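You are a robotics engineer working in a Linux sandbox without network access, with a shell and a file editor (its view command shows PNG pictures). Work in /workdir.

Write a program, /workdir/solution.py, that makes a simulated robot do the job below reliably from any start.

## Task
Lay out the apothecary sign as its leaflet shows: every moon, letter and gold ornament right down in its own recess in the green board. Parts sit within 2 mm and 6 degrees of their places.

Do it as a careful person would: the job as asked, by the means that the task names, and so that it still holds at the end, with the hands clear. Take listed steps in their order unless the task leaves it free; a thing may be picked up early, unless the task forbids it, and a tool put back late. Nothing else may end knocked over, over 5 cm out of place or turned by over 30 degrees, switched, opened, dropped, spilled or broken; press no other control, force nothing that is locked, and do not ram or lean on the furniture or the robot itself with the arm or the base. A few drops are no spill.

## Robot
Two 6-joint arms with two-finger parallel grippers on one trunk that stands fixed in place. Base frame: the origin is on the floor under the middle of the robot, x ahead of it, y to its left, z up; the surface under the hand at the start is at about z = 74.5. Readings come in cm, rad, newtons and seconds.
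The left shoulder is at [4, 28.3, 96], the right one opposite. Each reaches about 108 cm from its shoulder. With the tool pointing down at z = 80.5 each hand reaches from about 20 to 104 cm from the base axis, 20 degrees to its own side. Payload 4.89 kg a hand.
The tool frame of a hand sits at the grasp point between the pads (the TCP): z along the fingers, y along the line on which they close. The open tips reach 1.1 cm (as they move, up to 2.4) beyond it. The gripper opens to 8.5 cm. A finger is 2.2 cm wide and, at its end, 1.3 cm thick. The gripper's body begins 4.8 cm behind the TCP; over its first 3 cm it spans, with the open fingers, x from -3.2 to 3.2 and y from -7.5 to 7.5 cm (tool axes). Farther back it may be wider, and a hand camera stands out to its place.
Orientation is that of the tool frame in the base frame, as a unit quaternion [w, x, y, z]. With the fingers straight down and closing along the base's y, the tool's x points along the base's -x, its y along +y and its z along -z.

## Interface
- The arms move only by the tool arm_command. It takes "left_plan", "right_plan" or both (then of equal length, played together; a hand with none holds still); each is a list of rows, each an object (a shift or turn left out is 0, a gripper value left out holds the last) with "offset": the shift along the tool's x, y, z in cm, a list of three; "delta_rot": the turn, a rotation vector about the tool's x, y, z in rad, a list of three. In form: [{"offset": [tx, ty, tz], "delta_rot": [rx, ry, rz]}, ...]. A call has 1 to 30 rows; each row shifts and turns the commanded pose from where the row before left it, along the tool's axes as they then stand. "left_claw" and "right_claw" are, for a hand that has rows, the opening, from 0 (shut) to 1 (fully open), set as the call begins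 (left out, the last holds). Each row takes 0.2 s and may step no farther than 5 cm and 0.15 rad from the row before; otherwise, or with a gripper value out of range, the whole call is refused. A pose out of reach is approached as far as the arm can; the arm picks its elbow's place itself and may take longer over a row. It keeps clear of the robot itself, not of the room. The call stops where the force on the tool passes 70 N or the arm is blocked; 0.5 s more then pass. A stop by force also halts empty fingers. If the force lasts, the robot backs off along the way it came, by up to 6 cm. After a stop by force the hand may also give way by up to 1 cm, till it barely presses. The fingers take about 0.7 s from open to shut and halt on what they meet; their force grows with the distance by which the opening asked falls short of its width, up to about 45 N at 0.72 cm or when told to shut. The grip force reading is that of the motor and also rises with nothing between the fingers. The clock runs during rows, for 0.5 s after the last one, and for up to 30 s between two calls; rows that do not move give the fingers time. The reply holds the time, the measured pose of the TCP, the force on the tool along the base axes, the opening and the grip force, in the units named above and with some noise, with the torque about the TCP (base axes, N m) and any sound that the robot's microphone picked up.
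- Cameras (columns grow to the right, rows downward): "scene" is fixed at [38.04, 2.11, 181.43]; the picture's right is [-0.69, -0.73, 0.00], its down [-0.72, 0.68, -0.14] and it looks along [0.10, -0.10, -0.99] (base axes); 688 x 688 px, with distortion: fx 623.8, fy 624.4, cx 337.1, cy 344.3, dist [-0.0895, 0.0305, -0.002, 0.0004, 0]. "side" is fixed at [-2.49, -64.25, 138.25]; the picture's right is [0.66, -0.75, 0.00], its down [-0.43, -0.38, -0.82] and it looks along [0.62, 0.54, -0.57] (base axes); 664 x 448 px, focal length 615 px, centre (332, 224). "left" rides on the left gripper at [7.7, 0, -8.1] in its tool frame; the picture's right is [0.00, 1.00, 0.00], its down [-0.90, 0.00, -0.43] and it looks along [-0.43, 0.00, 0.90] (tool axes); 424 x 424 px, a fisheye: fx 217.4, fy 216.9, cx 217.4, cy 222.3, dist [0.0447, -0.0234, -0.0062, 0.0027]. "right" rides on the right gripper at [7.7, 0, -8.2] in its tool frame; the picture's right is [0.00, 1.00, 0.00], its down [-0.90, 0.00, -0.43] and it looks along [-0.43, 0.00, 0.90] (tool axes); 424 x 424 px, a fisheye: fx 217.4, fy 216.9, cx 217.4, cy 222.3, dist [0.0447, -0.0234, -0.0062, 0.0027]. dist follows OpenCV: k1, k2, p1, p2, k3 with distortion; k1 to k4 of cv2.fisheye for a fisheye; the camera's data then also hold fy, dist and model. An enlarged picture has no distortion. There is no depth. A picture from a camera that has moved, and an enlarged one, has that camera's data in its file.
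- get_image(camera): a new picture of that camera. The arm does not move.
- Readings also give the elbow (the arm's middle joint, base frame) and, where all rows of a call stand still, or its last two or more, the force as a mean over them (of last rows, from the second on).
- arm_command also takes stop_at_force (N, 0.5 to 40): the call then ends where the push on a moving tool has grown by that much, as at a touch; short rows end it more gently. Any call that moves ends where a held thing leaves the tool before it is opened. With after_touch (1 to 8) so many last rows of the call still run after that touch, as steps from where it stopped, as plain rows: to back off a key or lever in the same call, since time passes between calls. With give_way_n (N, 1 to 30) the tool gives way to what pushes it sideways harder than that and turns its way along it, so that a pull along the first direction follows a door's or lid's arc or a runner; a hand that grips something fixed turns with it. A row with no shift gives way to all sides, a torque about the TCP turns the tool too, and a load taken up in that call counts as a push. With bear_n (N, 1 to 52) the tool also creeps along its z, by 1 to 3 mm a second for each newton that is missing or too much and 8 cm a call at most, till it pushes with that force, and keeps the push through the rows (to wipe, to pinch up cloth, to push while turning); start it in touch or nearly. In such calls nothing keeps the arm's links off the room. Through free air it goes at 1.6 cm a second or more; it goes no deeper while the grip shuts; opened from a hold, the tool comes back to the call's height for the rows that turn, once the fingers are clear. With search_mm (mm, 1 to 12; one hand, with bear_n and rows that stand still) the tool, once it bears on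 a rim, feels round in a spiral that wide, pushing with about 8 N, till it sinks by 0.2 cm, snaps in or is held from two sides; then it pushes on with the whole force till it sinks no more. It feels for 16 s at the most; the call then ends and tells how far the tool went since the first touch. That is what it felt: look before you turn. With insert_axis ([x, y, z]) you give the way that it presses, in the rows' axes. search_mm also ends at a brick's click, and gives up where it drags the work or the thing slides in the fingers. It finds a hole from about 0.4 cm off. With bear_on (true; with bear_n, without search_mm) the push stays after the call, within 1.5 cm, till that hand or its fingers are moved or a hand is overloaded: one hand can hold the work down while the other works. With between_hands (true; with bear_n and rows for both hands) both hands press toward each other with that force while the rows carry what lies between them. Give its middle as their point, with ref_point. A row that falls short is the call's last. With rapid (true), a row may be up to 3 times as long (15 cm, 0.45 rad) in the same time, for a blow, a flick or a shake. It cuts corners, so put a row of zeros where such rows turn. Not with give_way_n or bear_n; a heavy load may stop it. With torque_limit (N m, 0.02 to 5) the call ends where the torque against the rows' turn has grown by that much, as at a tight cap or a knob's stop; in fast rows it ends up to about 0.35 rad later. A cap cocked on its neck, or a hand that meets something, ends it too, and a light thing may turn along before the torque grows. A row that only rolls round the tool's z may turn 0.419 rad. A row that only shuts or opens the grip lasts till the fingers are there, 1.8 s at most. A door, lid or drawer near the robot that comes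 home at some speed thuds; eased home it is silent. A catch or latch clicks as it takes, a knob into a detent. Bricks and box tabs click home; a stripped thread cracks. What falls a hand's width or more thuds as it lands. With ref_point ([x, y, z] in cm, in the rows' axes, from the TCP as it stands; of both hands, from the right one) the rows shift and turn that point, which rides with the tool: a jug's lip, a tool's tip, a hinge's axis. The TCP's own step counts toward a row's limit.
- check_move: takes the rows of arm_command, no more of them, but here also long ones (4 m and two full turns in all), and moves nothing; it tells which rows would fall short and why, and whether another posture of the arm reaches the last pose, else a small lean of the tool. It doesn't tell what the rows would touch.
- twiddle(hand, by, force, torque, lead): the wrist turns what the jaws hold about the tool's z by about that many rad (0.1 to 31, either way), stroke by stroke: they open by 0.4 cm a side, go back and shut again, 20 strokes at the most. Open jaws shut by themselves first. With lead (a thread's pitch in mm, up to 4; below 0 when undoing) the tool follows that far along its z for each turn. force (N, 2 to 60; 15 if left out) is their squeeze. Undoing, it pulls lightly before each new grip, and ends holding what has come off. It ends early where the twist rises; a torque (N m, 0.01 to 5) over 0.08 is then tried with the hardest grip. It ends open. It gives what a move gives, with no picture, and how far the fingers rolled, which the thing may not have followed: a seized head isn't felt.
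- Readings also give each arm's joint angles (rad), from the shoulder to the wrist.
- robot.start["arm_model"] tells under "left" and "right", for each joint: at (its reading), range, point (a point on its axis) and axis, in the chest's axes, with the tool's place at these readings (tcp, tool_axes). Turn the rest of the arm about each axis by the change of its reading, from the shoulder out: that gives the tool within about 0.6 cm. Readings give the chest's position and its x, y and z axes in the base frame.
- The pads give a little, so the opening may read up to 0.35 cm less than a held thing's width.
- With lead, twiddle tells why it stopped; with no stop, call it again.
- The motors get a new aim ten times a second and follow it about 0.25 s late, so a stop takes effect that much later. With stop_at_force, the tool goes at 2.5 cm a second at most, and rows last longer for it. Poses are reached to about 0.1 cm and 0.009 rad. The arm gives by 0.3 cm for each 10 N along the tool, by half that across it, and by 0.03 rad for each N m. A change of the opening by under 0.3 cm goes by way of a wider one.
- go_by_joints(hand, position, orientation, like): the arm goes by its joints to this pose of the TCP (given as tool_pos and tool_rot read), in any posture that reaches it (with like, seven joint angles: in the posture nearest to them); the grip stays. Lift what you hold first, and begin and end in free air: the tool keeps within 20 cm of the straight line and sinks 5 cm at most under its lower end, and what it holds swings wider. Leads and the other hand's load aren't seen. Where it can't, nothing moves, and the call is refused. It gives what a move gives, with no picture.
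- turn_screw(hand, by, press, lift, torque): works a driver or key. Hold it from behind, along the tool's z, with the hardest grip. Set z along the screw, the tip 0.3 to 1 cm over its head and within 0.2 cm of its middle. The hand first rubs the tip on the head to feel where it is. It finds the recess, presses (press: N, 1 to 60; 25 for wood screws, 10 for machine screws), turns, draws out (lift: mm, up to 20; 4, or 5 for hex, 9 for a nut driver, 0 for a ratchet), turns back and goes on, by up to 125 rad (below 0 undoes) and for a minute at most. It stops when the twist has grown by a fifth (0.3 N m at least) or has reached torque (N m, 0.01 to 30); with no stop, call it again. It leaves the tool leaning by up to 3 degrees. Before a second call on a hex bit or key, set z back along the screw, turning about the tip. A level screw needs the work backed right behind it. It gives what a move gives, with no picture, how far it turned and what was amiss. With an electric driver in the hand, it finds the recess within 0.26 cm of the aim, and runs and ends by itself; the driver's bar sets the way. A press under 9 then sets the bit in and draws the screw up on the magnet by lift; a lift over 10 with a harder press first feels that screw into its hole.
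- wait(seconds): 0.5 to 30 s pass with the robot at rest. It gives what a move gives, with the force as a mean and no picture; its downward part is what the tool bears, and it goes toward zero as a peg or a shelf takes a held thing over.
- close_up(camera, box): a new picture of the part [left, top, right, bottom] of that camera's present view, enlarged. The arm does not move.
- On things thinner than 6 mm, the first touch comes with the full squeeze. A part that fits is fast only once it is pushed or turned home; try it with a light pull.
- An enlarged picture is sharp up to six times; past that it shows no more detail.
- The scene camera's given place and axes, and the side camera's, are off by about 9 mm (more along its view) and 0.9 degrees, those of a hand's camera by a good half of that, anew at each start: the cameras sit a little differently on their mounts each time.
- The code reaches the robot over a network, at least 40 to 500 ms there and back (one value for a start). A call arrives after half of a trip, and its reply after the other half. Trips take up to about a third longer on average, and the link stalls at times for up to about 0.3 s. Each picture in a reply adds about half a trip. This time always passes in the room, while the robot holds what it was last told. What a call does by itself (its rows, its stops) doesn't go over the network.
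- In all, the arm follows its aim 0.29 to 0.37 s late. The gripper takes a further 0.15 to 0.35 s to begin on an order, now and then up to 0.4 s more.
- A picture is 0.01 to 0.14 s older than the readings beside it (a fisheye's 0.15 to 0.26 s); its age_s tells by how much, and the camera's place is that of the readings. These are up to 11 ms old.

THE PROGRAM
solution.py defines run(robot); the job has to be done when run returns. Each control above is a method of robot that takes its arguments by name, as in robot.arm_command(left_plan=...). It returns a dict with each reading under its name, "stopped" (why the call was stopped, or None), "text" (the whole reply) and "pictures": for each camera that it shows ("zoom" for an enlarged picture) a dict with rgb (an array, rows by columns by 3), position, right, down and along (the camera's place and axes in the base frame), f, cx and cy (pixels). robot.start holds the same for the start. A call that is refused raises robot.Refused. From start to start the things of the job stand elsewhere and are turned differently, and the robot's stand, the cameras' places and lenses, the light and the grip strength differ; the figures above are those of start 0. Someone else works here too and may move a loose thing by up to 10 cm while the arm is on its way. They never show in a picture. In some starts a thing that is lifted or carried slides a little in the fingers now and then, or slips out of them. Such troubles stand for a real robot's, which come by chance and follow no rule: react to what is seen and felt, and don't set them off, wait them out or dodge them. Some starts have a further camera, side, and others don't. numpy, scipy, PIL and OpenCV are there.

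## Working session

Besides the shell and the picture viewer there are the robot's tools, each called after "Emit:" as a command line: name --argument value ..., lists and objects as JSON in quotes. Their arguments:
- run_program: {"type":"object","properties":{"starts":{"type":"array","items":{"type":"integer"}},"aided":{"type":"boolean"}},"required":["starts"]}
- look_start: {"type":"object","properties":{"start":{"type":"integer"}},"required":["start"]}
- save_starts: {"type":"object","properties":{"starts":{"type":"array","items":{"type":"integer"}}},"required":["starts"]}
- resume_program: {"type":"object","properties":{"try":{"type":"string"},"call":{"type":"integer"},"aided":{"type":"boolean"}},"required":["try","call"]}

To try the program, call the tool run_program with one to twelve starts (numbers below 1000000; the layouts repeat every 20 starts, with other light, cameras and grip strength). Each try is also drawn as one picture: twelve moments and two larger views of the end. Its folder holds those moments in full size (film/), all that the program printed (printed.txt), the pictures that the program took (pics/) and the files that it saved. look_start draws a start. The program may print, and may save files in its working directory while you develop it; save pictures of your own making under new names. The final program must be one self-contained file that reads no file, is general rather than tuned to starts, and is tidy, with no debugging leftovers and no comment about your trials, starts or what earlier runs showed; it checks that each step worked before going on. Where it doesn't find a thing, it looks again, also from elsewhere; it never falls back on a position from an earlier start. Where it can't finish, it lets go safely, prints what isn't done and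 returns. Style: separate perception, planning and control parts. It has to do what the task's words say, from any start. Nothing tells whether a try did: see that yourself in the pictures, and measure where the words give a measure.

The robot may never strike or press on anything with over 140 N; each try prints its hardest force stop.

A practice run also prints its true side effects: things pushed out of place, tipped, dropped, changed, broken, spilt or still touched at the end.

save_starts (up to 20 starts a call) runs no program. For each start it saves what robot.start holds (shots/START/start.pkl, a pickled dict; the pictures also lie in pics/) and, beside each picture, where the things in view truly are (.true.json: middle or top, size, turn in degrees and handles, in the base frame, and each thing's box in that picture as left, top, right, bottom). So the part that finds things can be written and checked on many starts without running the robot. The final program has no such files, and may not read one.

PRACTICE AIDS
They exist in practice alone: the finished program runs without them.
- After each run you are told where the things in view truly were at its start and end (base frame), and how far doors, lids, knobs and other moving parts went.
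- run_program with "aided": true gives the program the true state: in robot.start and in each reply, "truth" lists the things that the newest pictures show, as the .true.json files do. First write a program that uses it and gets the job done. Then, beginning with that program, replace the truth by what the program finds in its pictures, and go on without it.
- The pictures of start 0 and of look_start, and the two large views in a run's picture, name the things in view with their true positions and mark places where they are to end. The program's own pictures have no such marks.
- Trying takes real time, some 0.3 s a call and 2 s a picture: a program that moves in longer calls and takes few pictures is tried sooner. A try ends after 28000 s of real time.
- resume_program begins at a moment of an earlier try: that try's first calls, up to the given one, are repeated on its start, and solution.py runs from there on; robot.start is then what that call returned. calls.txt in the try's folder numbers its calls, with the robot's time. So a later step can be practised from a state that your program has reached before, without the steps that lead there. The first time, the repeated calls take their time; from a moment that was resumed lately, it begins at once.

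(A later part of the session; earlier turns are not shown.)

```bash
cd /workdir; wc -l src/*; cat src/60_job.py
```

```text
   310 src/10_kit.py
   284 src/20_see.py
   392 src/30_find.py
   504 src/40_plan.py
   149 src/50_control.py
   494 src/60_job.py
  2133 total

# ======================================================================================
# The job
# ======================================================================================

TABLE_GUESS = 74.5
PARKING = {"left": level(28, 55, 100, 0), "right": level(28, -55, 100, 0)}
SQUEEZE = 0.85  # by which the opening asked falls short of a part's width
ATTEMPTS = 10  # at one seat in one round
# Turn, pitch, roll and height of the hand for the views that calibrate its camera.
CALIBRATION_VIEWS = [(0, 0, 0, 15), (1.9, 0, 0, 8), (0.7, 0.35, 0, 10), (0, -0.4, 0, 12),
                     (-0.7, 0, 0.3, 11), (-1.9, 0, 0, 8)]
# Where a hand that carries a part may stand to see its recess, from where it is over that.
RECESS_VIEWS = [(5.5, 0, 0), (4.5, 0, 1), (3.5, 0, 2), (2, 0, 3), (0, 0, 4)]
# Where, in the hand's frame, to feel for a recess when the rim gives no hint.
PROBES = 0.09 * np.array([(1, 0, 0), (-1, 0, 0), (0, 1, 0), (0, -1, 0), (0, 0, 0)])


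class Stuck(Exception):
    """The job cannot go on."""


@dataclass
class Hold:
    """A part between the fingers."""
    hand: Hand
    part: Part
    seat: Seat
    grasp: Grasp
    pose: np.ndarray  # of the part in the hand's frame

    @property
    def kept(self):
        return self.hand.opening > self.grasp.width - 0.5

    def body(self):
        """Points that span the part, in the hand's frame."""
        return carry(self.pose, 1.1 * self.part.shape.body)

    def hand_for(self, pose, z):
        """The hand's pose that puts the part over this pose with its underside at this height."""
        return levelled(pose, z) @ inverse(self.pose)


class Job:
    def __init__(self, robot):
        self.scene = Camera(robot, "scene")
        self.hands = {side: Hand(robot, side) for side in PARKING}
        self.table = Table(level(62, 0, TABLE_GUESS + BOARD_THICKNESS, -np.pi / 2))
        self.first_view = None  # of the scene, before anything was touched
        self.hold = None

    # ---- Getting about -----------------------------------------------------------------

    def go(self, hand, goal, opening=None):
        """Go to a pose round the leaflet, rising before anything else. If the arm falls short
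        with nothing in its way, it tries once more from an easier pose."""
        load = self.hold.part.shape.radius if self.hold and self.hold.hand is hand else 0
        z, width = min(goal[2, 3], self.table.height + LOOK_HEIGHT), max(hand.opening, opening or 0)

        def arrives():
            if not hand.rise(z):
                return False
            stops = route(self.table, hand.side, hand.aim, goal, width, load)
            return hand.move(*stops, pace=2.5 if load else 4.0, opening=opening)

        if arrives():
            return True
        if hand.stopped:
            return False
        hand.move(eased(hand.side, hand.aim, max(z, hand.aim[2, 3])), pace=1.5)
        return arrives()

    def park(self, but=None):
        for hand in self.hands.values():
            if hand is not but and apart(hand.aim, PARKING[hand.side]) > 2:
                self.go(hand, PARKING[hand.side])

    def travel(self, hand, goal, opening=FULL_OPENING):
        """Take an empty hand to a pose, with the other one out of the way."""
        self.park(but=hand)
        return self.go(hand, goal, opening)

    def nearer_hand(self, pose):
        return self.hands[nearer_side(pose)]

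    # ---- Finding the board and the leaflet, and calibrating the cameras ------------------

    def sight_board(self):
        """Find the board roughly, with the scene camera or else with a hand's."""
        table = self.table
        self.park()
        middle = level(60, 0, table.board[2, 3], 0)
        whole = self.scene.whole()
        self.first_view = self.first_view or whole
        board = find_board(whole, middle, 45, table.empty)
        leaflet = find_leaflet(whole, table.height)
        table.leaflet = table.leaflet if leaflet is None else leaflet
        for hand in self.hands.values():
            if board is None:
                self.travel(hand, level(52, 0, 108, 0), opening=1)
                board = find_board(hand.look_past(middle[:3, 3], 35), middle, 45, table.empty)
        if board is None:
            raise Stuck("the board is not to be seen")
        table.board = levelled(board, middle[2, 3])

    def calibrate_hand(self, hand):
        """Find how a hand's camera sits; gives the board's pose as that camera sees it."""
        for tolerance in (0.06, 0.08, 0.12):
            board, views, poses = self.table.board, [], []
            for turn, pitch, roll, height in CALIBRATION_VIEWS:
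                pose = level(*board[:2, 3], board[2, 3] + height, bearing(hand.side, board) + turn)
                self.travel(hand, pose @ rigid(turn=(roll, pitch, 0)), opening=1)
                views.append(hand.look_past(board[:3, 3], height / 2 + 9))
                poses.append(hand.pose)
            hand.learn_mount(poses, views)
            seen = find_board(views[0], board, 28, self.table.empty)
            if seen is not None:
                error, board, worst = calibrate(views, seen, self.table.empty)
                if worst < tolerance:
                    hand.camera.error = error
                    return board
            self.sight_board()
        raise Stuck(f"the {hand.side} hand's camera cannot be calibrated")

    def calibrate_cameras(self):
        table = self.table
        boards = [self.calibrate_hand(hand) for hand in self.hands.values()]
        table.board = levelled(boards[-1], np.mean([board[2, 3] for board in boards]))
        for hand, board in zip(self.hands.values(), boards):  # make both agree on its height
            camera = raised(hand.mount @ hand.camera.error, table.board[2, 3] - board[2, 3])
            hand.camera.error = inverse(hand.mount) @ camera
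        self.park()
        view = self.scene.close_up(table.board[:3, 3], 22)
        seen = find_board(view, table.board, 24, table.empty)
        if seen is not None and apart(seen, table.board) < 4:
            seen = align([view], seen, BoardEdges(table.empty), FREE, 0.4).pose
            self.scene.error = inverse(view.reported) @ table.board @ inverse(seen) @ view.pose

    # ---- Finding the parts -------------------------------------------------------------

    def survey(self):
        """Find the board, the leaflet and the parts on the table with the scene camera."""
        table, found = self.table, []
        self.sight_board()
        for x, y in product((45, 79), (-45, -15, 15, 45)):
            view = self.scene.close_up(np.array([x, y, table.height + 1]), 26)
            found += find_parts(view, level(x, y, table.height, 0), 17)
        table.loose = [part for part in table.loose if not table.lies_flat(part)]
        table.loose = sort_out([*table.loose, *filter(table.lies_flat, found)],
                               [seat.shape for seat in table.empty])
        known = [part.outline() for part in table.loose] + [carry(table.board, BOARD_OUTLINE)]
        known += [] if table.extent is None else [at_height(table.extent, 0)]
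        table.extent = hull_of(np.concatenate(known)[:, :2])

    def measure(self, hand, part):
        """Update the height and tilt of a part that is about where it is thought to be, by close
        views from where the hand is and from a step aside. True if it is there."""
        table, spot, radius = self.table, part.pose[:3, 3] + [0, 0, 1], part.shape.radius + 2
        first = hand.look(spot, radius)
        steps = [(8, 0, 0), (3, 8, 0), (3, -8, 0), (-3, 8, 0), (-7, 0, 0)]
        poses = [hand.aim @ rigid(step) for step in steps]
        self.travel(hand, first_clear(table, hand.side, poses, FULL_OPENING))
        sunk = table.on_board(part) and part.pose[2, 3] < table.board[2, 3] - RECESS_DEPTH / 2
        seen = triangulate([first, hand.look(spot, radius)],
                           part.shape.sunk if sunk else part.shape, part.pose, 0.5)
        if seen.likeness > 0.62:
            part.adopt(seen)
        return seen.likeness > 0.62

    def examine(self, part, spot):
        """Look from all round for a part in any posture at a spot. True if it is there."""
        table, views = self.table, []
        spot = level(*spot[:2], table.height + 1.3 + table.over_board(spot[None])[0], 0)
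        hand = self.nearer_hand(spot)
        for pose in ring_about(table, hand.side, spot):
            if self.travel(hand, pose):
                views.append(hand.look(spot[:3, 3], part.shape.radius + 4))
        seen = table.recognise(part, views, spot[:3, 3]) if len(views) > 1 else []
        if seen:
            part.adopt(seen[0])
        return bool(seen)

    def search(self, part):
        """Look for a part that has come to lie on other things or has tumbled over, at the
        spots that the scene camera suggests. True if it is found; its pose is then new."""
        table = self.table
        self.park()
        around = level(*part.pose[:2, 3], table.board[2, 3] + 0.3, 0)
        found = find_parts(self.scene.close_up(around[:3, 3], 22), around, 14, [part.shape])
        twins = [other for other in table.parts if other.shape is part.shape and other is not part]
        found = [seen for seen in found if all(apart(seen.pose, twin.pose) > 1 for twin in twins)]
        spots = [seen.pose[:3, 3] for seen in sort_out(found, [part.shape])]
        whole = self.scene.whole()
        for other in table.parts:
            if other is not part:
                whole.ignore(carry(other.pose, other.shape.body * [1.1, 1.1, 1]))
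        changes = find_changes(whole, self.first_view, around, part.shape.gold)
        changes = [spot for spot in changes if distance_to(table.extent, spot[:2]) < 15]
        spots += sorted(changes, key=lambda spot: np.linalg.norm(spot - around[:3, 3]))[:4]
        return any(self.examine(part, spot) for spot in spots)

    def scan(self, hand, pose, around, half):
        """Look from a pose at a square of the table; gives the parts that lie flat there."""
        table = self.table
        self.travel(hand, pose)
        view = hand.look(np.r_[around[:2, 3], table.height + 1], half + 3)
        return table.note(find_parts(view, level(*around[:2, 3], table.height, 0), half))

    def locate(self, hand, part, near_view):
        """Look for a part where it should be, then ever more widely; forget it if it is gone."""
        table = self.table
        if table.lies_flat(part):
            found = part in self.scan(hand, near_view, part.pose, 5)
        else:
            self.travel(hand, near_view)
            found = self.measure(hand, part) or self.examine(part, part.pose[:3, 3])
        if not found:
            far_view = vantage(table, hand.side, part.pose, SEARCH_HEIGHT)
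            found = part in self.scan(hand, far_view, part.pose, 14) or self.search(part)
        if not found:
            table.loose.remove(part)
        return found

    def sweep_table(self, shape):
        """Search the whole table with the hand cameras till a part of this shape is known."""
        table = self.table
        for y, x in product((0, 24, 48, -24, -48), (52, 74)):
            around = level(x, y, table.height, 0)
            hand = self.nearer_hand(around)
            seen = self.scan(hand, vantage(table, hand.side, around, SEARCH_HEIGHT), around, 14)
            if any(part.shape is shape for part in seen):
                return
        if self.search(part := Part(shape, table.board)):
            table.loose.append(part)

    def part_for(self, seat):
        """A loose part for this seat: one that lies on the board, else the nearest."""
        table = self.table
        for search in (lambda: None, self.survey, lambda: self.sweep_table(seat.shape)):
            search()
            parts = [part for part in table.loose if part.shape is seat.shape]
            if parts:
                return min(parts, key=lambda part: (not table.on_board(part),
                                                    apart(part.pose, table.board @ seat.pose)))
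        return None

    # ---- Handling a part ---------------------------------------------------------------

    def touch(self, hand, part):
        """Set the shut fingertips lightly on a part; gives how much higher it is than thought."""
        table = self.table
        top = part.body()[:, 2].max() + tip_depth(0)
        middle = carry(part.pose, [0, 0, part.shape.height / 2])
        poses = [level(*middle[:2], top, yaw_of(hand.aim) + turn) for turn in (0, 1.6, -1.6, 3.1)]
        pose = first_clear(table, hand.side, poses, 0)
        if not (self.travel(hand, lifted_to(pose, max(table.height + LOOK_HEIGHT, top + 3)), 0)
                and hand.move(raised(pose, 0.8), pace=2)):
            return np.inf
        hand.lower(top - 0.15 - 0.7 * part.shape.radius * np.sin(tilt_of(part.pose)), 6, pace=0.12)
        return hand.pose[2, 3] - top

    def drag(self, hand, part):
        """Slide a part that cannot be grasped into more room, under the fingertips."""
        if self.touch(hand, part) < 1:
            shift = plan_drag(self.table, part)
            hand.wipe(shift, 4)
            part.pose = rigid(shift) @ part.pose
        hand.rise(self.table.height + LOOK_HEIGHT)

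    def pick(self, part, seat, plan):
        """Close the fingers on a part. True if they hold it."""
        hand, grasp = self.hands[plan.side], plan.grasp
        pose = part.pose @ grasp.pose
        above = pose @ rigid((0, 0, 1.5 + 2 * tilt_of(pose)))
        self.table.note_fingers(pose, plan.opening)
        if (self.travel(hand, lifted_to(above, self.table.height + LOOK_HEIGHT), plan.opening)
                and hand.move(above, pace=2) and hand.advance(pose, 4, pace=0.25)):
            hand.grip(grasp.width - SQUEEZE)
            held = inverse(hand.pose) @ part.pose
            held = rigid((0, -(held @ grasp.pose)[1, 3], 0)) @ held  # the pads centre it
            if abs(hand.opening - grasp.width) < 0.45:
                self.hold = Hold(hand, part, seat, grasp, part.shape.face_up(held))
                return True
            hand.grip(max(plan.opening, hand.opening + RELEASE_GAP))
        hand.retreat(hand.aim @ rigid((0, 0, 2.5)), self.table.height + LOOK_HEIGHT)
        return False

    def let_go(self, gap):
        """Open and rise, leaving the part where the hand was."""
        hold, self.hold = self.hold, None
        hand = hold.hand
        hand.grip(max(hand.opening, hold.grasp.width) + gap)
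        hold.part.pose = levelled(hand.pose @ hold.pose, self.table.height)
        self.table.note_fingers(hand.pose, hand.opening)
        hand.retreat(drawn_out(hand.aim), self.table.height + LOOK_HEIGHT)

    def convey(self, goal):
        """Lift the held part and take the hand to a pose. False if the part is lost."""
        hold = self.hold
        hand, start = hold.hand, hold.hand.pose
        for _ in range(2):
            if hold.kept and not self.go(hand, goal):
                hand.grip(hold.grasp.width - SQUEEZE)
            else:
                break
        if hold.kept:
            return True
        self.let_go(RELEASE_GAP)
        back = (start - hand.pose)[:3, 3] * [1, 1, 0]  # a loss is noticed some way further on
        hold.part.pose = rigid(back * 8 / max(np.linalg.norm(back), 8)) @ hold.part.pose
        return False

    def put_down(self, goal=None):
        """Set the held part on the open table, by this pose of the hand or where there is room."""
        table, hold = self.table, self.hold
        hand = hold.hand
        if goal is None:
            goal = free_spot(table, hold.part, hold.seat, hand.side, hold.pose, hold.grasp)
        if goal is None:
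            goal = raised(hold.part.pose @ inverse(hold.pose), -0.3)
        hanging = hand.pose[2, 3] - carry(hand.pose, hold.body())[:, 2].min()
        z = max(goal[2, 3], table.height + hanging) + CARRY_HEIGHT + 1.5 * tilt_of(goal)
        if self.convey(lifted_to(goal, z)):
            hand.lower(goal[2, 3], 3, pace=0.2)
            self.let_go(SET_DOWN_GAP)

    def sight_recess(self, seat):
        """Measure the board afresh, close by this seat. False if it is no longer there."""
        table, hold = self.table, self.hold
        view = hold.hand.look_past((table.board @ seat.pose)[:3, 3], 6, hold.body())
        fit = align([view], table.board, BoardEdges(table.empty), LEVEL, 0.6)
        if fit.quality > 0.55:
            table.board = fit.pose
        return fit.quality > 0.55

    def check_hold(self):
        """Measure how the part lies in the hand. False if it has slid too far to trust that."""
        hold = self.hold
        hand, shape = hold.hand, hold.part.shape
        view = hand.look((hand.pose @ hold.pose)[:3, 3] + [0, 0, 0.8], shape.radius + 1)
        expected = hand.pose_in(view) @ hold.pose
        seen = track(hold.part, view, expected)
        if seen is None:
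            return False
        slide = inverse(expected) @ seen
        slide = slide if shape.period else rigid(slide[:3, 3])
        hold.pose = hold.pose @ slide
        return apart(slide, np.eye(4)) < 0.2 and abs(yaw_of(slide)) < 0.1

    def insert(self, place):
        """From over its recess, feel the held part into it. True if it went in."""
        table, hold = self.table, self.hold
        hand, nudge = hold.hand, np.zeros(3)

        def sinks(rim, depth):
            free = hand.lower(rim - depth, 12, pace=0.08) and hand.force[2] < 2
            return hand.pose[2, 3] < rim - (0.05 if free else 0.3)

        for probe in PROBES:
            if not (self.check_hold() and hold.kept):
                break
            entry = rigid(nudge) @ hold.hand_for(table.board @ place, table.board[2, 3])
            if not hand.move(lifted_to(entry, hand.aim[2, 3]), raised(entry, 0.25), pace=0.5,
                             stop_at_force=6):
                break
            if sinks(entry[2, 3], 0.2) and sinks(entry[2, 3], hold.grasp.depth):
                return hold.kept
            push = hand.force * [1, 1, 0]
            strength = np.linalg.norm(push)
            nudge = nudge + 0.06 * push / strength if strength > 0.7 else entry[:3, :3] @ probe
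            hand.rise(entry[2, 3] + 0.5)
        return False

    def deliver(self, place):
        """Take the held part to its seat. True if it was let go in the recess."""
        table, hold = self.table, self.hold
        seat = hold.seat
        source = raised(hold.hand.pose, -0.3) if table.lies_flat(hold.part) else None
        hover = hold.hand_for(table.board @ place, table.height + CARRY_HEIGHT)
        sights = [hover @ rigid(offset) for offset in RECESS_VIEWS]
        if not self.convey(first_clear(table, hold.hand.side, sights, hold.grasp.width,
                                       seat.shape.radius)):
            return False
        if not self.sight_recess(seat):
            self.put_down(source)
            self.survey()
            return False
        if not self.convey(hold.hand_for(table.board @ place, table.height + CARRY_HEIGHT)):
            return False
        if not self.insert(place):
            self.put_down()
            return False
        self.let_go(RELEASE_GAP)
        hold.part.pose = table.board @ place
        return True

    # ---- The whole ---------------------------------------------------------------------

    def accept(self, hand, seat, part):
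        """Count the seat as filled if this part, as just measured, is down in it. Where the
        pictures leave a doubt, as they do with gold, the fingers feel how high it stands."""
        table = self.table
        protrusion = table.protrusion(seat, part)
        down = protrusion < 0.22 and not part.shape.gold
        if not down and protrusion < np.inf:
            down = self.touch(hand, Part(seat.shape, table.board @ seat.pose)) < 0.11
            hand.rise(table.height + LOOK_HEIGHT)
        if down:
            table.loose.remove(part)
            table.filled.append(seat)
        return down

    def attempt(self, seat, part, tried):
        """One go at getting a part into its seat, or else to where it is easier to take."""
        table = self.table
        plan = plan_transfer(table, part, seat, tried) if table.lies_flat(part) else None
        hand = self.hands[plan.side] if plan else self.nearer_hand(part.pose)
        views = [vantage(table, hand.side, part.pose, LOOK_HEIGHT)]
        if plan:
            views.insert(0, levelled(part.pose @ plan.grasp.pose, table.height + LOOK_HEIGHT))
        found = self.locate(hand, part, first_clear(table, hand.side, views, FULL_OPENING))
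        if not found or self.accept(hand, seat, part):
            return
        lies_level = table.support(part) is not None
        part.pose = table.stance(part)
        plan = plan_transfer(table, part, seat, tried)
        if plan is None:
            return self.drag(hand, part)
        hand = self.hands[plan.side]
        if not self.pick(part, seat, plan):
            tried.append(plan.grasp)
            if len(tried) % 2 == 0:
                self.drag(hand, part)
        elif plan.place is None or not lies_level:
            self.put_down()
            tried += [plan.grasp] * (not lies_level)
        elif not (self.deliver(plan.place) and self.measure(hand, part)
                  and self.accept(hand, seat, part)):
            tried.append(plan.grasp)

    def fill(self, seat):
        """Get a part into this seat, trying afresh after each mishap."""
        tried = []
        for _ in range(ATTEMPTS):
            part = None if seat in self.table.filled else self.part_for(seat)
            if part is None:
                return
            self.attempt(seat, part, tried)

    def review(self):
        """Look over the sign with the hands away; a seat in doubt counts as empty again."""
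        table = self.table
        self.sight_board()
        view = self.scene.close_up(table.board[:3, 3], 19)
        table.board = align([view], table.board, BoardEdges(table.empty, True), LEVEL, 0.6).pose
        for seat in list(table.filled):
            pose = table.board @ seat.pose
            seen = inspect(view, seat.shape.sunk, pose, 0.3)
            if seat in table.brushed or seen.likeness < 0.45 or apart(seen.pose, pose) > 0.3:
                table.filled.remove(seat)
                table.loose.append(Part(seat.shape, pose))
        table.brushed.clear()

    def do(self):
        self.sight_board()
        self.calibrate_cameras()
        self.survey()
        for rounds_left in (2, 1, 0):
            for seat in self.table.empty:
                self.fill(seat)
            if rounds_left:
                self.review()
            if not self.table.empty:
                return

    def withdraw(self):
        """Set down anything that is still held, and take the hands away."""
        if self.hold:
            self.put_down()
        self.park()


def run(robot):
    job = Job(robot)
    for stage in (job.do, job.withdraw):
        try:
            stage()
        except Exception as trouble:  # whatever it is, the hands still have to come away
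            print(f"Stopped: {trouble!r}")
    for seat in job.table.empty:
        print(f"Not done: the {seat.shape.name} is not in its recess.")
    if not job.table.empty:
        print("The sign is laid out.")
```

```bash
cd /workdir; grep -n "BOARD" runs/034_start226/printed.txt | head -60; awk -F'[][]' '$2>=240 && $2<=302' runs/034_start226/printed.txt | head -80
```

```text
89:[256]   BOARD GONE (50.30 4.91 75.63 y-91.4 t0.0) q0.54 n323 d [-0.5 0.4]
102:[300]   BOARD GONE (50.23 4.91 75.63 y-91.4 t0.0) q0.49 n292 d [-1.7 0.6]
109:[324]   BOARD GONE (50.26 4.90 75.63 y-91.4 t0.0) q0.50 n294 d [-0.9 -0.2]
115:[350]   BOARD GONE (50.26 4.91 75.63 y-91.4 t0.0) q0.49 n292 d [-0.9 -0.1]
121:[374]   BOARD GONE (50.25 4.93 75.63 y-91.4 t0.0) q0.50 n295 d [-1.0 0.0]
128:[399]   BOARD GONE (50.28 4.91 75.63 y-91.1 t0.0) q0.50 n285 d [-0.5 -0.2]
134:[423]   BOARD GONE (50.26 4.93 75.63 y-91.4 t0.0) q0.50 n283 d [-1.0 0.1]
141:[448]   BOARD GONE (50.25 4.91 75.63 y-91.4 t0.0) q0.49 n286 d [-1.1 -0.2]
147:[473]   BOARD GONE (50.25 4.91 75.63 y-91.4 t0.0) q0.51 n272 d [-1.0 -0.1]
154:[498]   BOARD GONE (50.26 4.92 75.63 y-91.4 t0.0) q0.52 n297 d [-0.9 -0.0]
160:[523]   BOARD GONE (50.26 4.93 75.63 y-91.4 t0.0) q0.50 n289 d [-1.0 0.1]
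187:[606]   BOARD GONE (50.37 4.95 75.63 y-91.4 t0.0) q0.52 n245 d [0.2 1.0]
209:[676]   BOARD GONE (50.14 4.94 75.63 y-91.7 t0.0) q0.54 n96 d [-1.0 0.1]
242:[767]   BOARD GONE (50.25 4.92 75.63 y-91.2 t0.0) q0.50 n81 d [-0.6 0.4]
248:[792]   BOARD GONE (50.26 4.94 75.63 y-91.4 t0.0) q0.50 n81 d [-0.9 0.3]
254:[816]   BOARD GONE (50.26 4.93 75.63 y-91.3 t0.0) q0.49 n81 d [-0.8 0.2]
260:[840]   BOARD GONE (50.26 4.92 75.63 y-91.4 t0.0) q0.48 n81 d [-0.9 0.2]
267:[865]   BOARD GONE (50.27 4.93 75.63 y-91.5 t0.0) q0.48 n81 d [-0.8 0.3]
273:[890]   BOARD GONE (50.26 4.92 75.63 y-91.3 t0.0) q0.49 n81 d [-0.8 0.1]
279:[916]   BOARD GONE (50.25 4.93 75.63 y-91.2 t0.0) q0.51 n81 d [-0.8 0.2]
285:[940]   BOARD GONE (50.27 4.91 75.63 y-91.5 t0.0) q0.48 n81 d [-0.9 0.0]
291:[964]   BOARD GONE (50.25 4.94 75.63 y-91.3 t0.0) q0.47 n81 d [-1.0 0.3]
297:[989]   BOARD GONE (50.25 4.95 75.63 y-91.2 t0.0) q0.49 n81 d [-0.9 0.4]
306:[1017]   BOARD GONE (50.25 4.94 75.63 y-91.1 t0.0) q0.50 n81 d [-0.6 0.5]
312:[1041]   BOARD GONE (50.24 4.92 75.63 y-91.3 t0.0) q0.50 n81 d [-1.0 0.2]
318:[1066]   BOARD GONE (50.26 4.94 75.63 y-91.2 t0.0) q0.53 n81 d [-0.8 0.3]
324:[1090]   BOARD GONE (50.25 4.93 75.63 y-91.3 t0.0) q0.50 n81 d [-0.9 0.2]
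[240]   lower 12 [-0.3 0.5] short 0.0 [0.6 0.2 0.1]
[241]   lower 12 [-0.1 0.5] short -0.1 [0.4 1.6 0.2]
[246]   measure left letter A (49.90 11.35 75.09 y-90.5 t1.0) d [-0.5 -0.1 -0.4] l 0.93
[246]   seated
[249] PLAN letter E (46.86 -25.53 74.53 y-91.2 t0.0) right g(-0.15 0.00 2.88 y180.0 t0.0) w3.30 o4.30 m0.89 s-0.30 
[256]   BOARD GONE (50.30 4.91 75.63 y-91.4 t0.0) q0.54 n323 d [-0.5 0.4]
[261]   PUT DOWN
[263] find_board (50.35 4.93 75.75 y-91.4 t0.0) q0.75
[263] leaflet (69.00 9.00 74.53 y-93.6 t0.0)
[271] SURVEY 9 []
[273] PLAN letter E (47.01 -25.68 74.53 y-91.4 t0.0) right g(-0.15 0.00 2.88 y0.0 t0.0) w3.30 o4.30 m0.89 s-0.69 
[281]   board (50.40 4.86 75.63 y-91.4 t0.0) q0.57 n348 d [0.5 -0.7]
[283]   hold (0.06 0.04 -2.82 y-0.1 t0.1) l0.41 d [-0.1 0.3] -0.1 w 3.28 33.4
[285]   lower 12 [0.4 -0.2] short 0.2 [-0.1 -0.2 0.7]
[286]   lower 12 [0.4 -0.2] short 0.1 [-0.1 -0.1 0.2]
[291]   measure right letter E (49.75 -1.05 75.07 y-91.6 t0.7) d [-0.1 0.0 -0.6] l 0.89
[291]   seated
[293] PLAN letter I (57.25 -32.94 74.53 y93.3 t0.0) right g(0.00 0.00 2.88 y180.0 t0.0) w3.30 o4.30 m0.90 s-1.22 
[300]   BOARD GONE (50.23 4.91 75.63 y-91.4 t0.0) q0.49 n292 d [-1.7 0.6]
```

```bash
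cd /workdir; cat src/20_see.py
```

```text
# ======================================================================================
# Perception
# ======================================================================================

LEVEL, UPRIGHT, FREE = [0, 1, 5], [0, 1, 2, 5], [0, 1, 2, 3, 4, 5]  # freedoms of a fit
RED, GREEN, BLUE = range(3)
SEARCH_CELL = 0.18  # the grain at which pictures are searched for parts
SQUARE_ENOUGH = 0.42  # the least squareness at which a face is of use


def blur(image, sigma):
    return cv2.GaussianBlur(image, (0, 0), sigma)


def camera_pose(picture):
    axes = np.array([picture["right"], picture["down"], picture["along"]], float).T
    return rigid(picture["position"], Rotation.from_matrix(axes).as_rotvec())


def to_pixels(lens, points):
    """Where points, given in a camera's own frame, appear in its picture."""
    depth = np.maximum(points[..., 2], 1e-3)
    x, y = points[..., 0] / depth, points[..., 1] / depth
    r2 = x * x + y * y
    if lens.get("model") == "fisheye":
        r = np.sqrt(r2) + 1e-9
        angle = np.arctan(r)
        gain = angle / r * np.polyval([*lens["dist"][::-1], 1], angle ** 2)
        x, y = x * gain, y * gain
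    elif lens.get("model") == "radial":
        k1, k2, p1, p2, k3 = lens["dist"]
        gain = np.polyval([k3, k2, k1, 1], np.minimum(r2, 1))
        x, y = (x * gain + 2 * p1 * x * y + p2 * (r2 + 2 * x * x),
                y * gain + p1 * (r2 + 2 * y * y) + 2 * p2 * x * y)
    return np.stack([lens["cx"] + lens["f"] * x, lens["cy"] + lens.get("fy", lens["f"]) * y], -1)


class View:
    """A picture and its camera. The error is the camera's true pose in its reported one."""

    def __init__(self, picture, error=np.eye(4)):
        self.lens = picture
        self.reported = camera_pose(picture)
        self.pose = self.reported @ error
        self.rgb = blur(np.asarray(picture["rgb"], np.float32), 0.6)
        self.usable = np.pad(np.ones(np.array(self.rgb.shape[:2]) - 4, np.uint8), 2)

    @property
    def eye(self):
        return self.pose[:3, 3]

    def eye_in(self, pose):
        return carry(inverse(pose), self.eye)

    def squareness(self, pose):
        """How squarely the pose's x-y plane is seen, from either side: 0 edge on, 1 head on."""
        eye = self.eye_in(pose)
        return abs(eye[2]) / np.linalg.norm(eye)

    def pixel_size(self, point):
        return float(np.linalg.norm(point - self.eye)) / self.lens["f"]

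    def project(self, points):
        pixels = to_pixels(self.lens, carry(inverse(self.pose), points))
        return np.clip(pixels, -1e4, 1e4).astype(np.float32)

    def ignore(self, points):
        """Leave out what is hidden by the body that these points span."""
        cv2.fillConvexPoly(self.usable, cv2.convexHull(self.project(points).astype(np.int32)), 0)

    def sample(self, grid):
        """The colours at a grid of points, and which of the points are seen."""
        pixels = self.project(grid)
        colours = cv2.remap(self.rgb, pixels, None, cv2.INTER_LINEAR, None, cv2.BORDER_REPLICATE)
        return colours, cv2.remap(self.usable, pixels, None, cv2.INTER_NEAREST) > 0

    def flatten(self, pose, half, cell):
        """The same on a square in the pose's x-y plane: columns along x and rows along y."""
        count = 2 * round(half / cell) + 1
        fine = int(np.clip(round(cell / self.pixel_size(pose[:3, 3]) / 1.5), 1, 4))
        marks = (np.arange(count * fine) - (count * fine - 1) / 2) * cell / fine
        colours, seen = self.sample(carry(pose, np.stack(np.meshgrid(marks, marks), -1)))
        return (cv2.resize(colours, (count, count), interpolation=cv2.INTER_AREA),
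                seen.reshape(count, fine, count, fine).all((1, 3)))


def excess(colours, first, second):
    """By what share one colour channel passes another; shade hardly changes that."""
    a, b = colours[..., first], colours[..., second]
    return (a - b) / (a + b + 12)


def ramp(values, low, high):
    return np.clip((values - low) / (high - low), 0, 1)


# ---- Exact poses, by laying a model's edges on those of a picture ---------------------
# A model gives its edges as seen from an eye, and the tones that change across them, in
# units of the least change that counts. A single tone has to fall in the normal's direction.


def near_face(shape, eye):
    """The frame of a part in which the face that this eye sees is on top."""
    return np.eye(4) if eye[2] > shape.height / 2 else shape.mirror


class PartEdges:
    """The edges of a part's nearer face and of its foot."""

    def __init__(self, shape):
        self.shape = shape
        self.points, self.normals = trace_loops([shape.outline] + shape.holes, 0.06)
        self.outer = distance_to(shape.outline, self.points) > -1e-6

    def seen_from(self, eye):
        shape, points, normals, height = self.shape, self.points, self.normals, self.shape.height
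        face = near_face(shape, eye)
        eye = carry(face, eye)
        slope = (eye[:2] - points) / max(eye[2], 1)
        facing = (slope * normals).sum(1)
        foot = self.outer & (facing > 0.15) & (shape.gold or not shape.foot)
        rays = points[foot, None] + slope[foot, None] * np.linspace(0.1, height, 6)[:, None]
        foot[foot] = (distance_to(shape.outline, rays) > 0).all(1)
        rings = [(at_height(points[foot], shape.foot), normals[foot])]
        if shape.gold:  # at a slant the relief hides the far edge; a low wall blurs the near one
            clear = (facing > -0.55) & ~(foot & (shape.foot > 0))
            rings.append((at_height(points[clear], height - BEVEL), normals[clear]))
        else:
            rings.append((at_height(points, height - BEVEL), normals))
            rings.append((at_height(points - BEVEL * normals, height), normals))
        points, normals = (np.concatenate(ring) for ring in zip(*rings))
        return carry(face, points), normals, None

    def tones(self, colours, _):
        if self.shape.gold:
            return excess(colours, RED, GREEN) / 0.008
        return colours / (0.03 * colours.mean((1, 2), keepdims=True) + 0.9)


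def hidden(shape, points, eye):
    """Which of these points on a part it hides from an eye, both given in its frame."""
    shares = np.arange(0.3, 4, 0.2)[:, None] / np.linalg.norm(eye)
    rays = points[:, None] + shares * (eye - points)[:, None]
    inside = abs(rays[..., 2] - shape.height / 2) < shape.height / 2 - 0.03
    inside[inside] = distance_to(shape.outline, rays[inside][:, :2]) < -0.02
    return inside.any(1)


class PaleEdges:
    """The borders of the surfaces of a plain part that face up. These are pale however it
    lies, while the steep ones are in shade or mirror the ground."""

    def __init__(self, shape, pose):
        self.shape, self.up = shape, pose[2, :3]
        self.rim, outward = trace_loops([shape.outline], 0.06)
        self.outward = at_height(outward, 0)

    def seen_from(self, eye):
        rim, outward, height, axis = self.rim, self.outward, self.shape.height, np.array([0, 0, 1])
        facing = ((eye - at_height(rim, 0)) * outward).sum(1) / np.linalg.norm(eye)
        wall = (facing > 0.1) & (outward @ self.up > 0.35)
        edges = []  # points, the edge's direction and the way out of the pale surface
        for z, side in ((0.03, -1), (height - 0.03, 1)):
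            face = side * self.up[2] > 0.35 and side * (eye[2] - z) > 0.1 * np.linalg.norm(eye)
            use = wall != face
            edges.append(np.broadcast_arrays(at_height(rim[use], z), np.cross(outward[use], axis),
                                             outward[use] if face else side * axis))
        for way in (1, -1):  # a wall ends at a corner, or where it curves out of sight
            corner = (outward * np.roll(outward, way, 0)).sum(1) < 0.8
            ends = np.where(corner, wall & ~np.roll(wall, way),
                            (facing > 0) & (np.roll(facing, way) < 0) & (outward @ self.up > -0.2))
            away = np.where(corner[:, None], way * np.cross(outward, axis), outward)
            edges += [np.broadcast_arrays(at_height(rim[ends], z), axis, away[ends])
                      for z in np.arange(0.15, height - 0.1, 0.06)]
        points, along, away = (np.concatenate(column) for column in zip(*edges))
        across = np.cross(along, points - eye)
        across *= (np.sign((across * away).sum(1)) / np.linalg.norm(across, axis=1))[:, None]
        shown = ~hidden(self.shape, points, eye)
        return points[shown], across[shown], None

    @staticmethod
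    def tones(colours, _):
        return colours[..., BLUE] / (0.03 * colours.mean((1, 2))[:, None] + 0.9)


class BoardEdges:
    """The printed word and the borders of the wooden floors of empty recesses. The outline,
    which shadows blur, is for rough work."""
    WOOD, WHITE, DARK = np.array([[1 / 2, -1 / 2, 0], [1 / 15] * 3, [-1 / 8] * 3])

    def __init__(self, empty, outline=False):
        loops = [seat.shape.outline + [seat.x, seat.y] for seat in empty]
        self.rims = trace_loops(loops, 0.15) if loops else (np.zeros((0, 2)),) * 2
        self.print = trace(PRINT[:, 0], PRINT[:, 1], 0.1)
        self.outline = trace_loops([BOARD_OUTLINE], 0.25) if outline else (np.zeros((0, 2)),) * 2

    def seen_from(self, eye):
        rims, normals = self.rims
        wall_shows = ((eye[:2] - rims) * normals).sum(1) < 0
        far = ((eye[:2] - self.outline[0]) * self.outline[1]).sum(1) < 0
        groups = [
            (np.c_[rims + PLAY * normals, np.where(wall_shows, -RECESS_DEPTH, -BEVEL)], normals),
            (at_height(self.print[0], 0), self.print[1]),
            (at_height(self.outline[0][far], -BEVEL), self.outline[1][far])]
        colour = np.repeat([self.WOOD, self.WHITE, self.DARK], [len(g[0]) for g in groups], 0)
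        return (*(np.concatenate(column) for column in zip(*groups)), colour)

    @staticmethod
    def tones(colours, colour):
        return (colours * colour[:, None]).sum(-1)


@dataclass
class Fit:
    pose: np.ndarray
    quality: float  # how well the picture's edges lie on the model's, 0 to 1
    points: np.ndarray  # the model's edge points in view, in its own frame


def edge_profiles(view, pose, model, offsets):
    """How strong the picture's edges are across the model's, and how a motion moves those."""
    eye = view.eye_in(pose)
    points, normals, kind = model.seen_from(eye)
    if not len(points):
        return points, np.zeros((0, len(offsets))), np.zeros((0, 6))
    across = carry(np.eye(4), normals)
    colours, seen = view.sample(carry(pose, points[:, None] + offsets[:, None] * across[:, None]))
    pixels = (offsets[1] - offsets[0]) / view.pixel_size(carry(pose, points.mean(0)))
    steps = gaussian_filter1d(model.tones(colours, kind), max(0.7, 0.5 / pixels), axis=1, order=1)
    steps = np.linalg.norm(steps, axis=-1) if steps.ndim == 3 else np.maximum(-steps, 0)
    response = steps / (steps.max(1, keepdims=True) + min(pixels, 1))
    rays = points - eye
    across[:, 2] -= (across * rays).sum(1) / rays[:, 2]
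    lever = np.c_[across, np.cross(points, across)]
    seen = seen.all(1)
    return points[seen], response[seen], lever[seen]


def align(views, pose, model, freedoms, reach):
    """Move a model, from about this pose, till its edges lie on those in the pictures."""
    finest = max(4 * views[0].pixel_size(pose[:3, 3]), 0.12)
    for reach in [r for r in (reach, reach / 2, reach / 4) if r > 1.3 * finest] + [finest] * 2:
        offsets = np.linspace(-reach, reach, 33)
        profiles = [edge_profiles(view, pose, model, offsets) for view in views]
        points, response, lever = (np.concatenate(column) for column in zip(*profiles))
        if len(points) < 30:
            return Fit(pose, 0.0, points)
        lever, motion = lever[:, freedoms], np.zeros(6)
        for spread in np.geomspace(reach / 2, reach / 5, 12):
            misses = offsets - (lever @ motion[freedoms])[:, None]
            pull = response ** 3 * np.exp(-0.5 * (misses / spread) ** 2)
            stiffness = lever.T @ (lever * pull.sum(1)[:, None]) + 1e-2 * np.eye(len(freedoms))
            motion[freedoms] += np.linalg.solve(stiffness, lever.T @ (pull * misses).sum(1))
        pose = pose @ rigid(motion[:3], motion[3:])
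    return Fit(pose, float(response[:, 15:18].max(1).mean()), points)


def calibrate(views, board, empty):
    """A hand camera's mounting error and the board's pose, from views of the board at several
    turns and tilts of the hand; also by how much the worst view disagrees with them."""
    model = BoardEdges(empty)
    values = np.r_[np.zeros(6), board[:3, 3], yaw_of(board)]

    def misses(values, view, points, pixels):
        camera = view.reported @ rigid(values[:3], values[3:6])
        expected = to_pixels(view.lens, carry(inverse(camera) @ level(*values[6:]), points))
        return (expected - pixels).ravel() * view.pixel_size(board[:3, 3])

    for reach in (1.0, 0.6, 0.3):
        sightings = []
        for view in views:
            view.pose = view.reported @ rigid(values[:3], values[3:6])
            fit = align([view], level(*values[6:]), model, FREE, reach)
            if fit.quality > 0.45:
                points = fit.points[::5]
                sightings.append((view, points, view.project(carry(fit.pose, points))))
        if len(sightings) < 3:
            break
        values = least_squares(lambda v: np.concatenate([misses(v, *s) for s in sightings]),
                               values, loss="soft_l1", f_scale=0.03, x_scale="jac").x
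    spreads = [np.sqrt(np.mean(misses(values, *sighting) ** 2)) for sighting in sightings]
    worst = max(spreads) if len(sightings) == len(views) else np.inf
    return rigid(values[:3], values[3:6]), level(*values[6:]), worst
```

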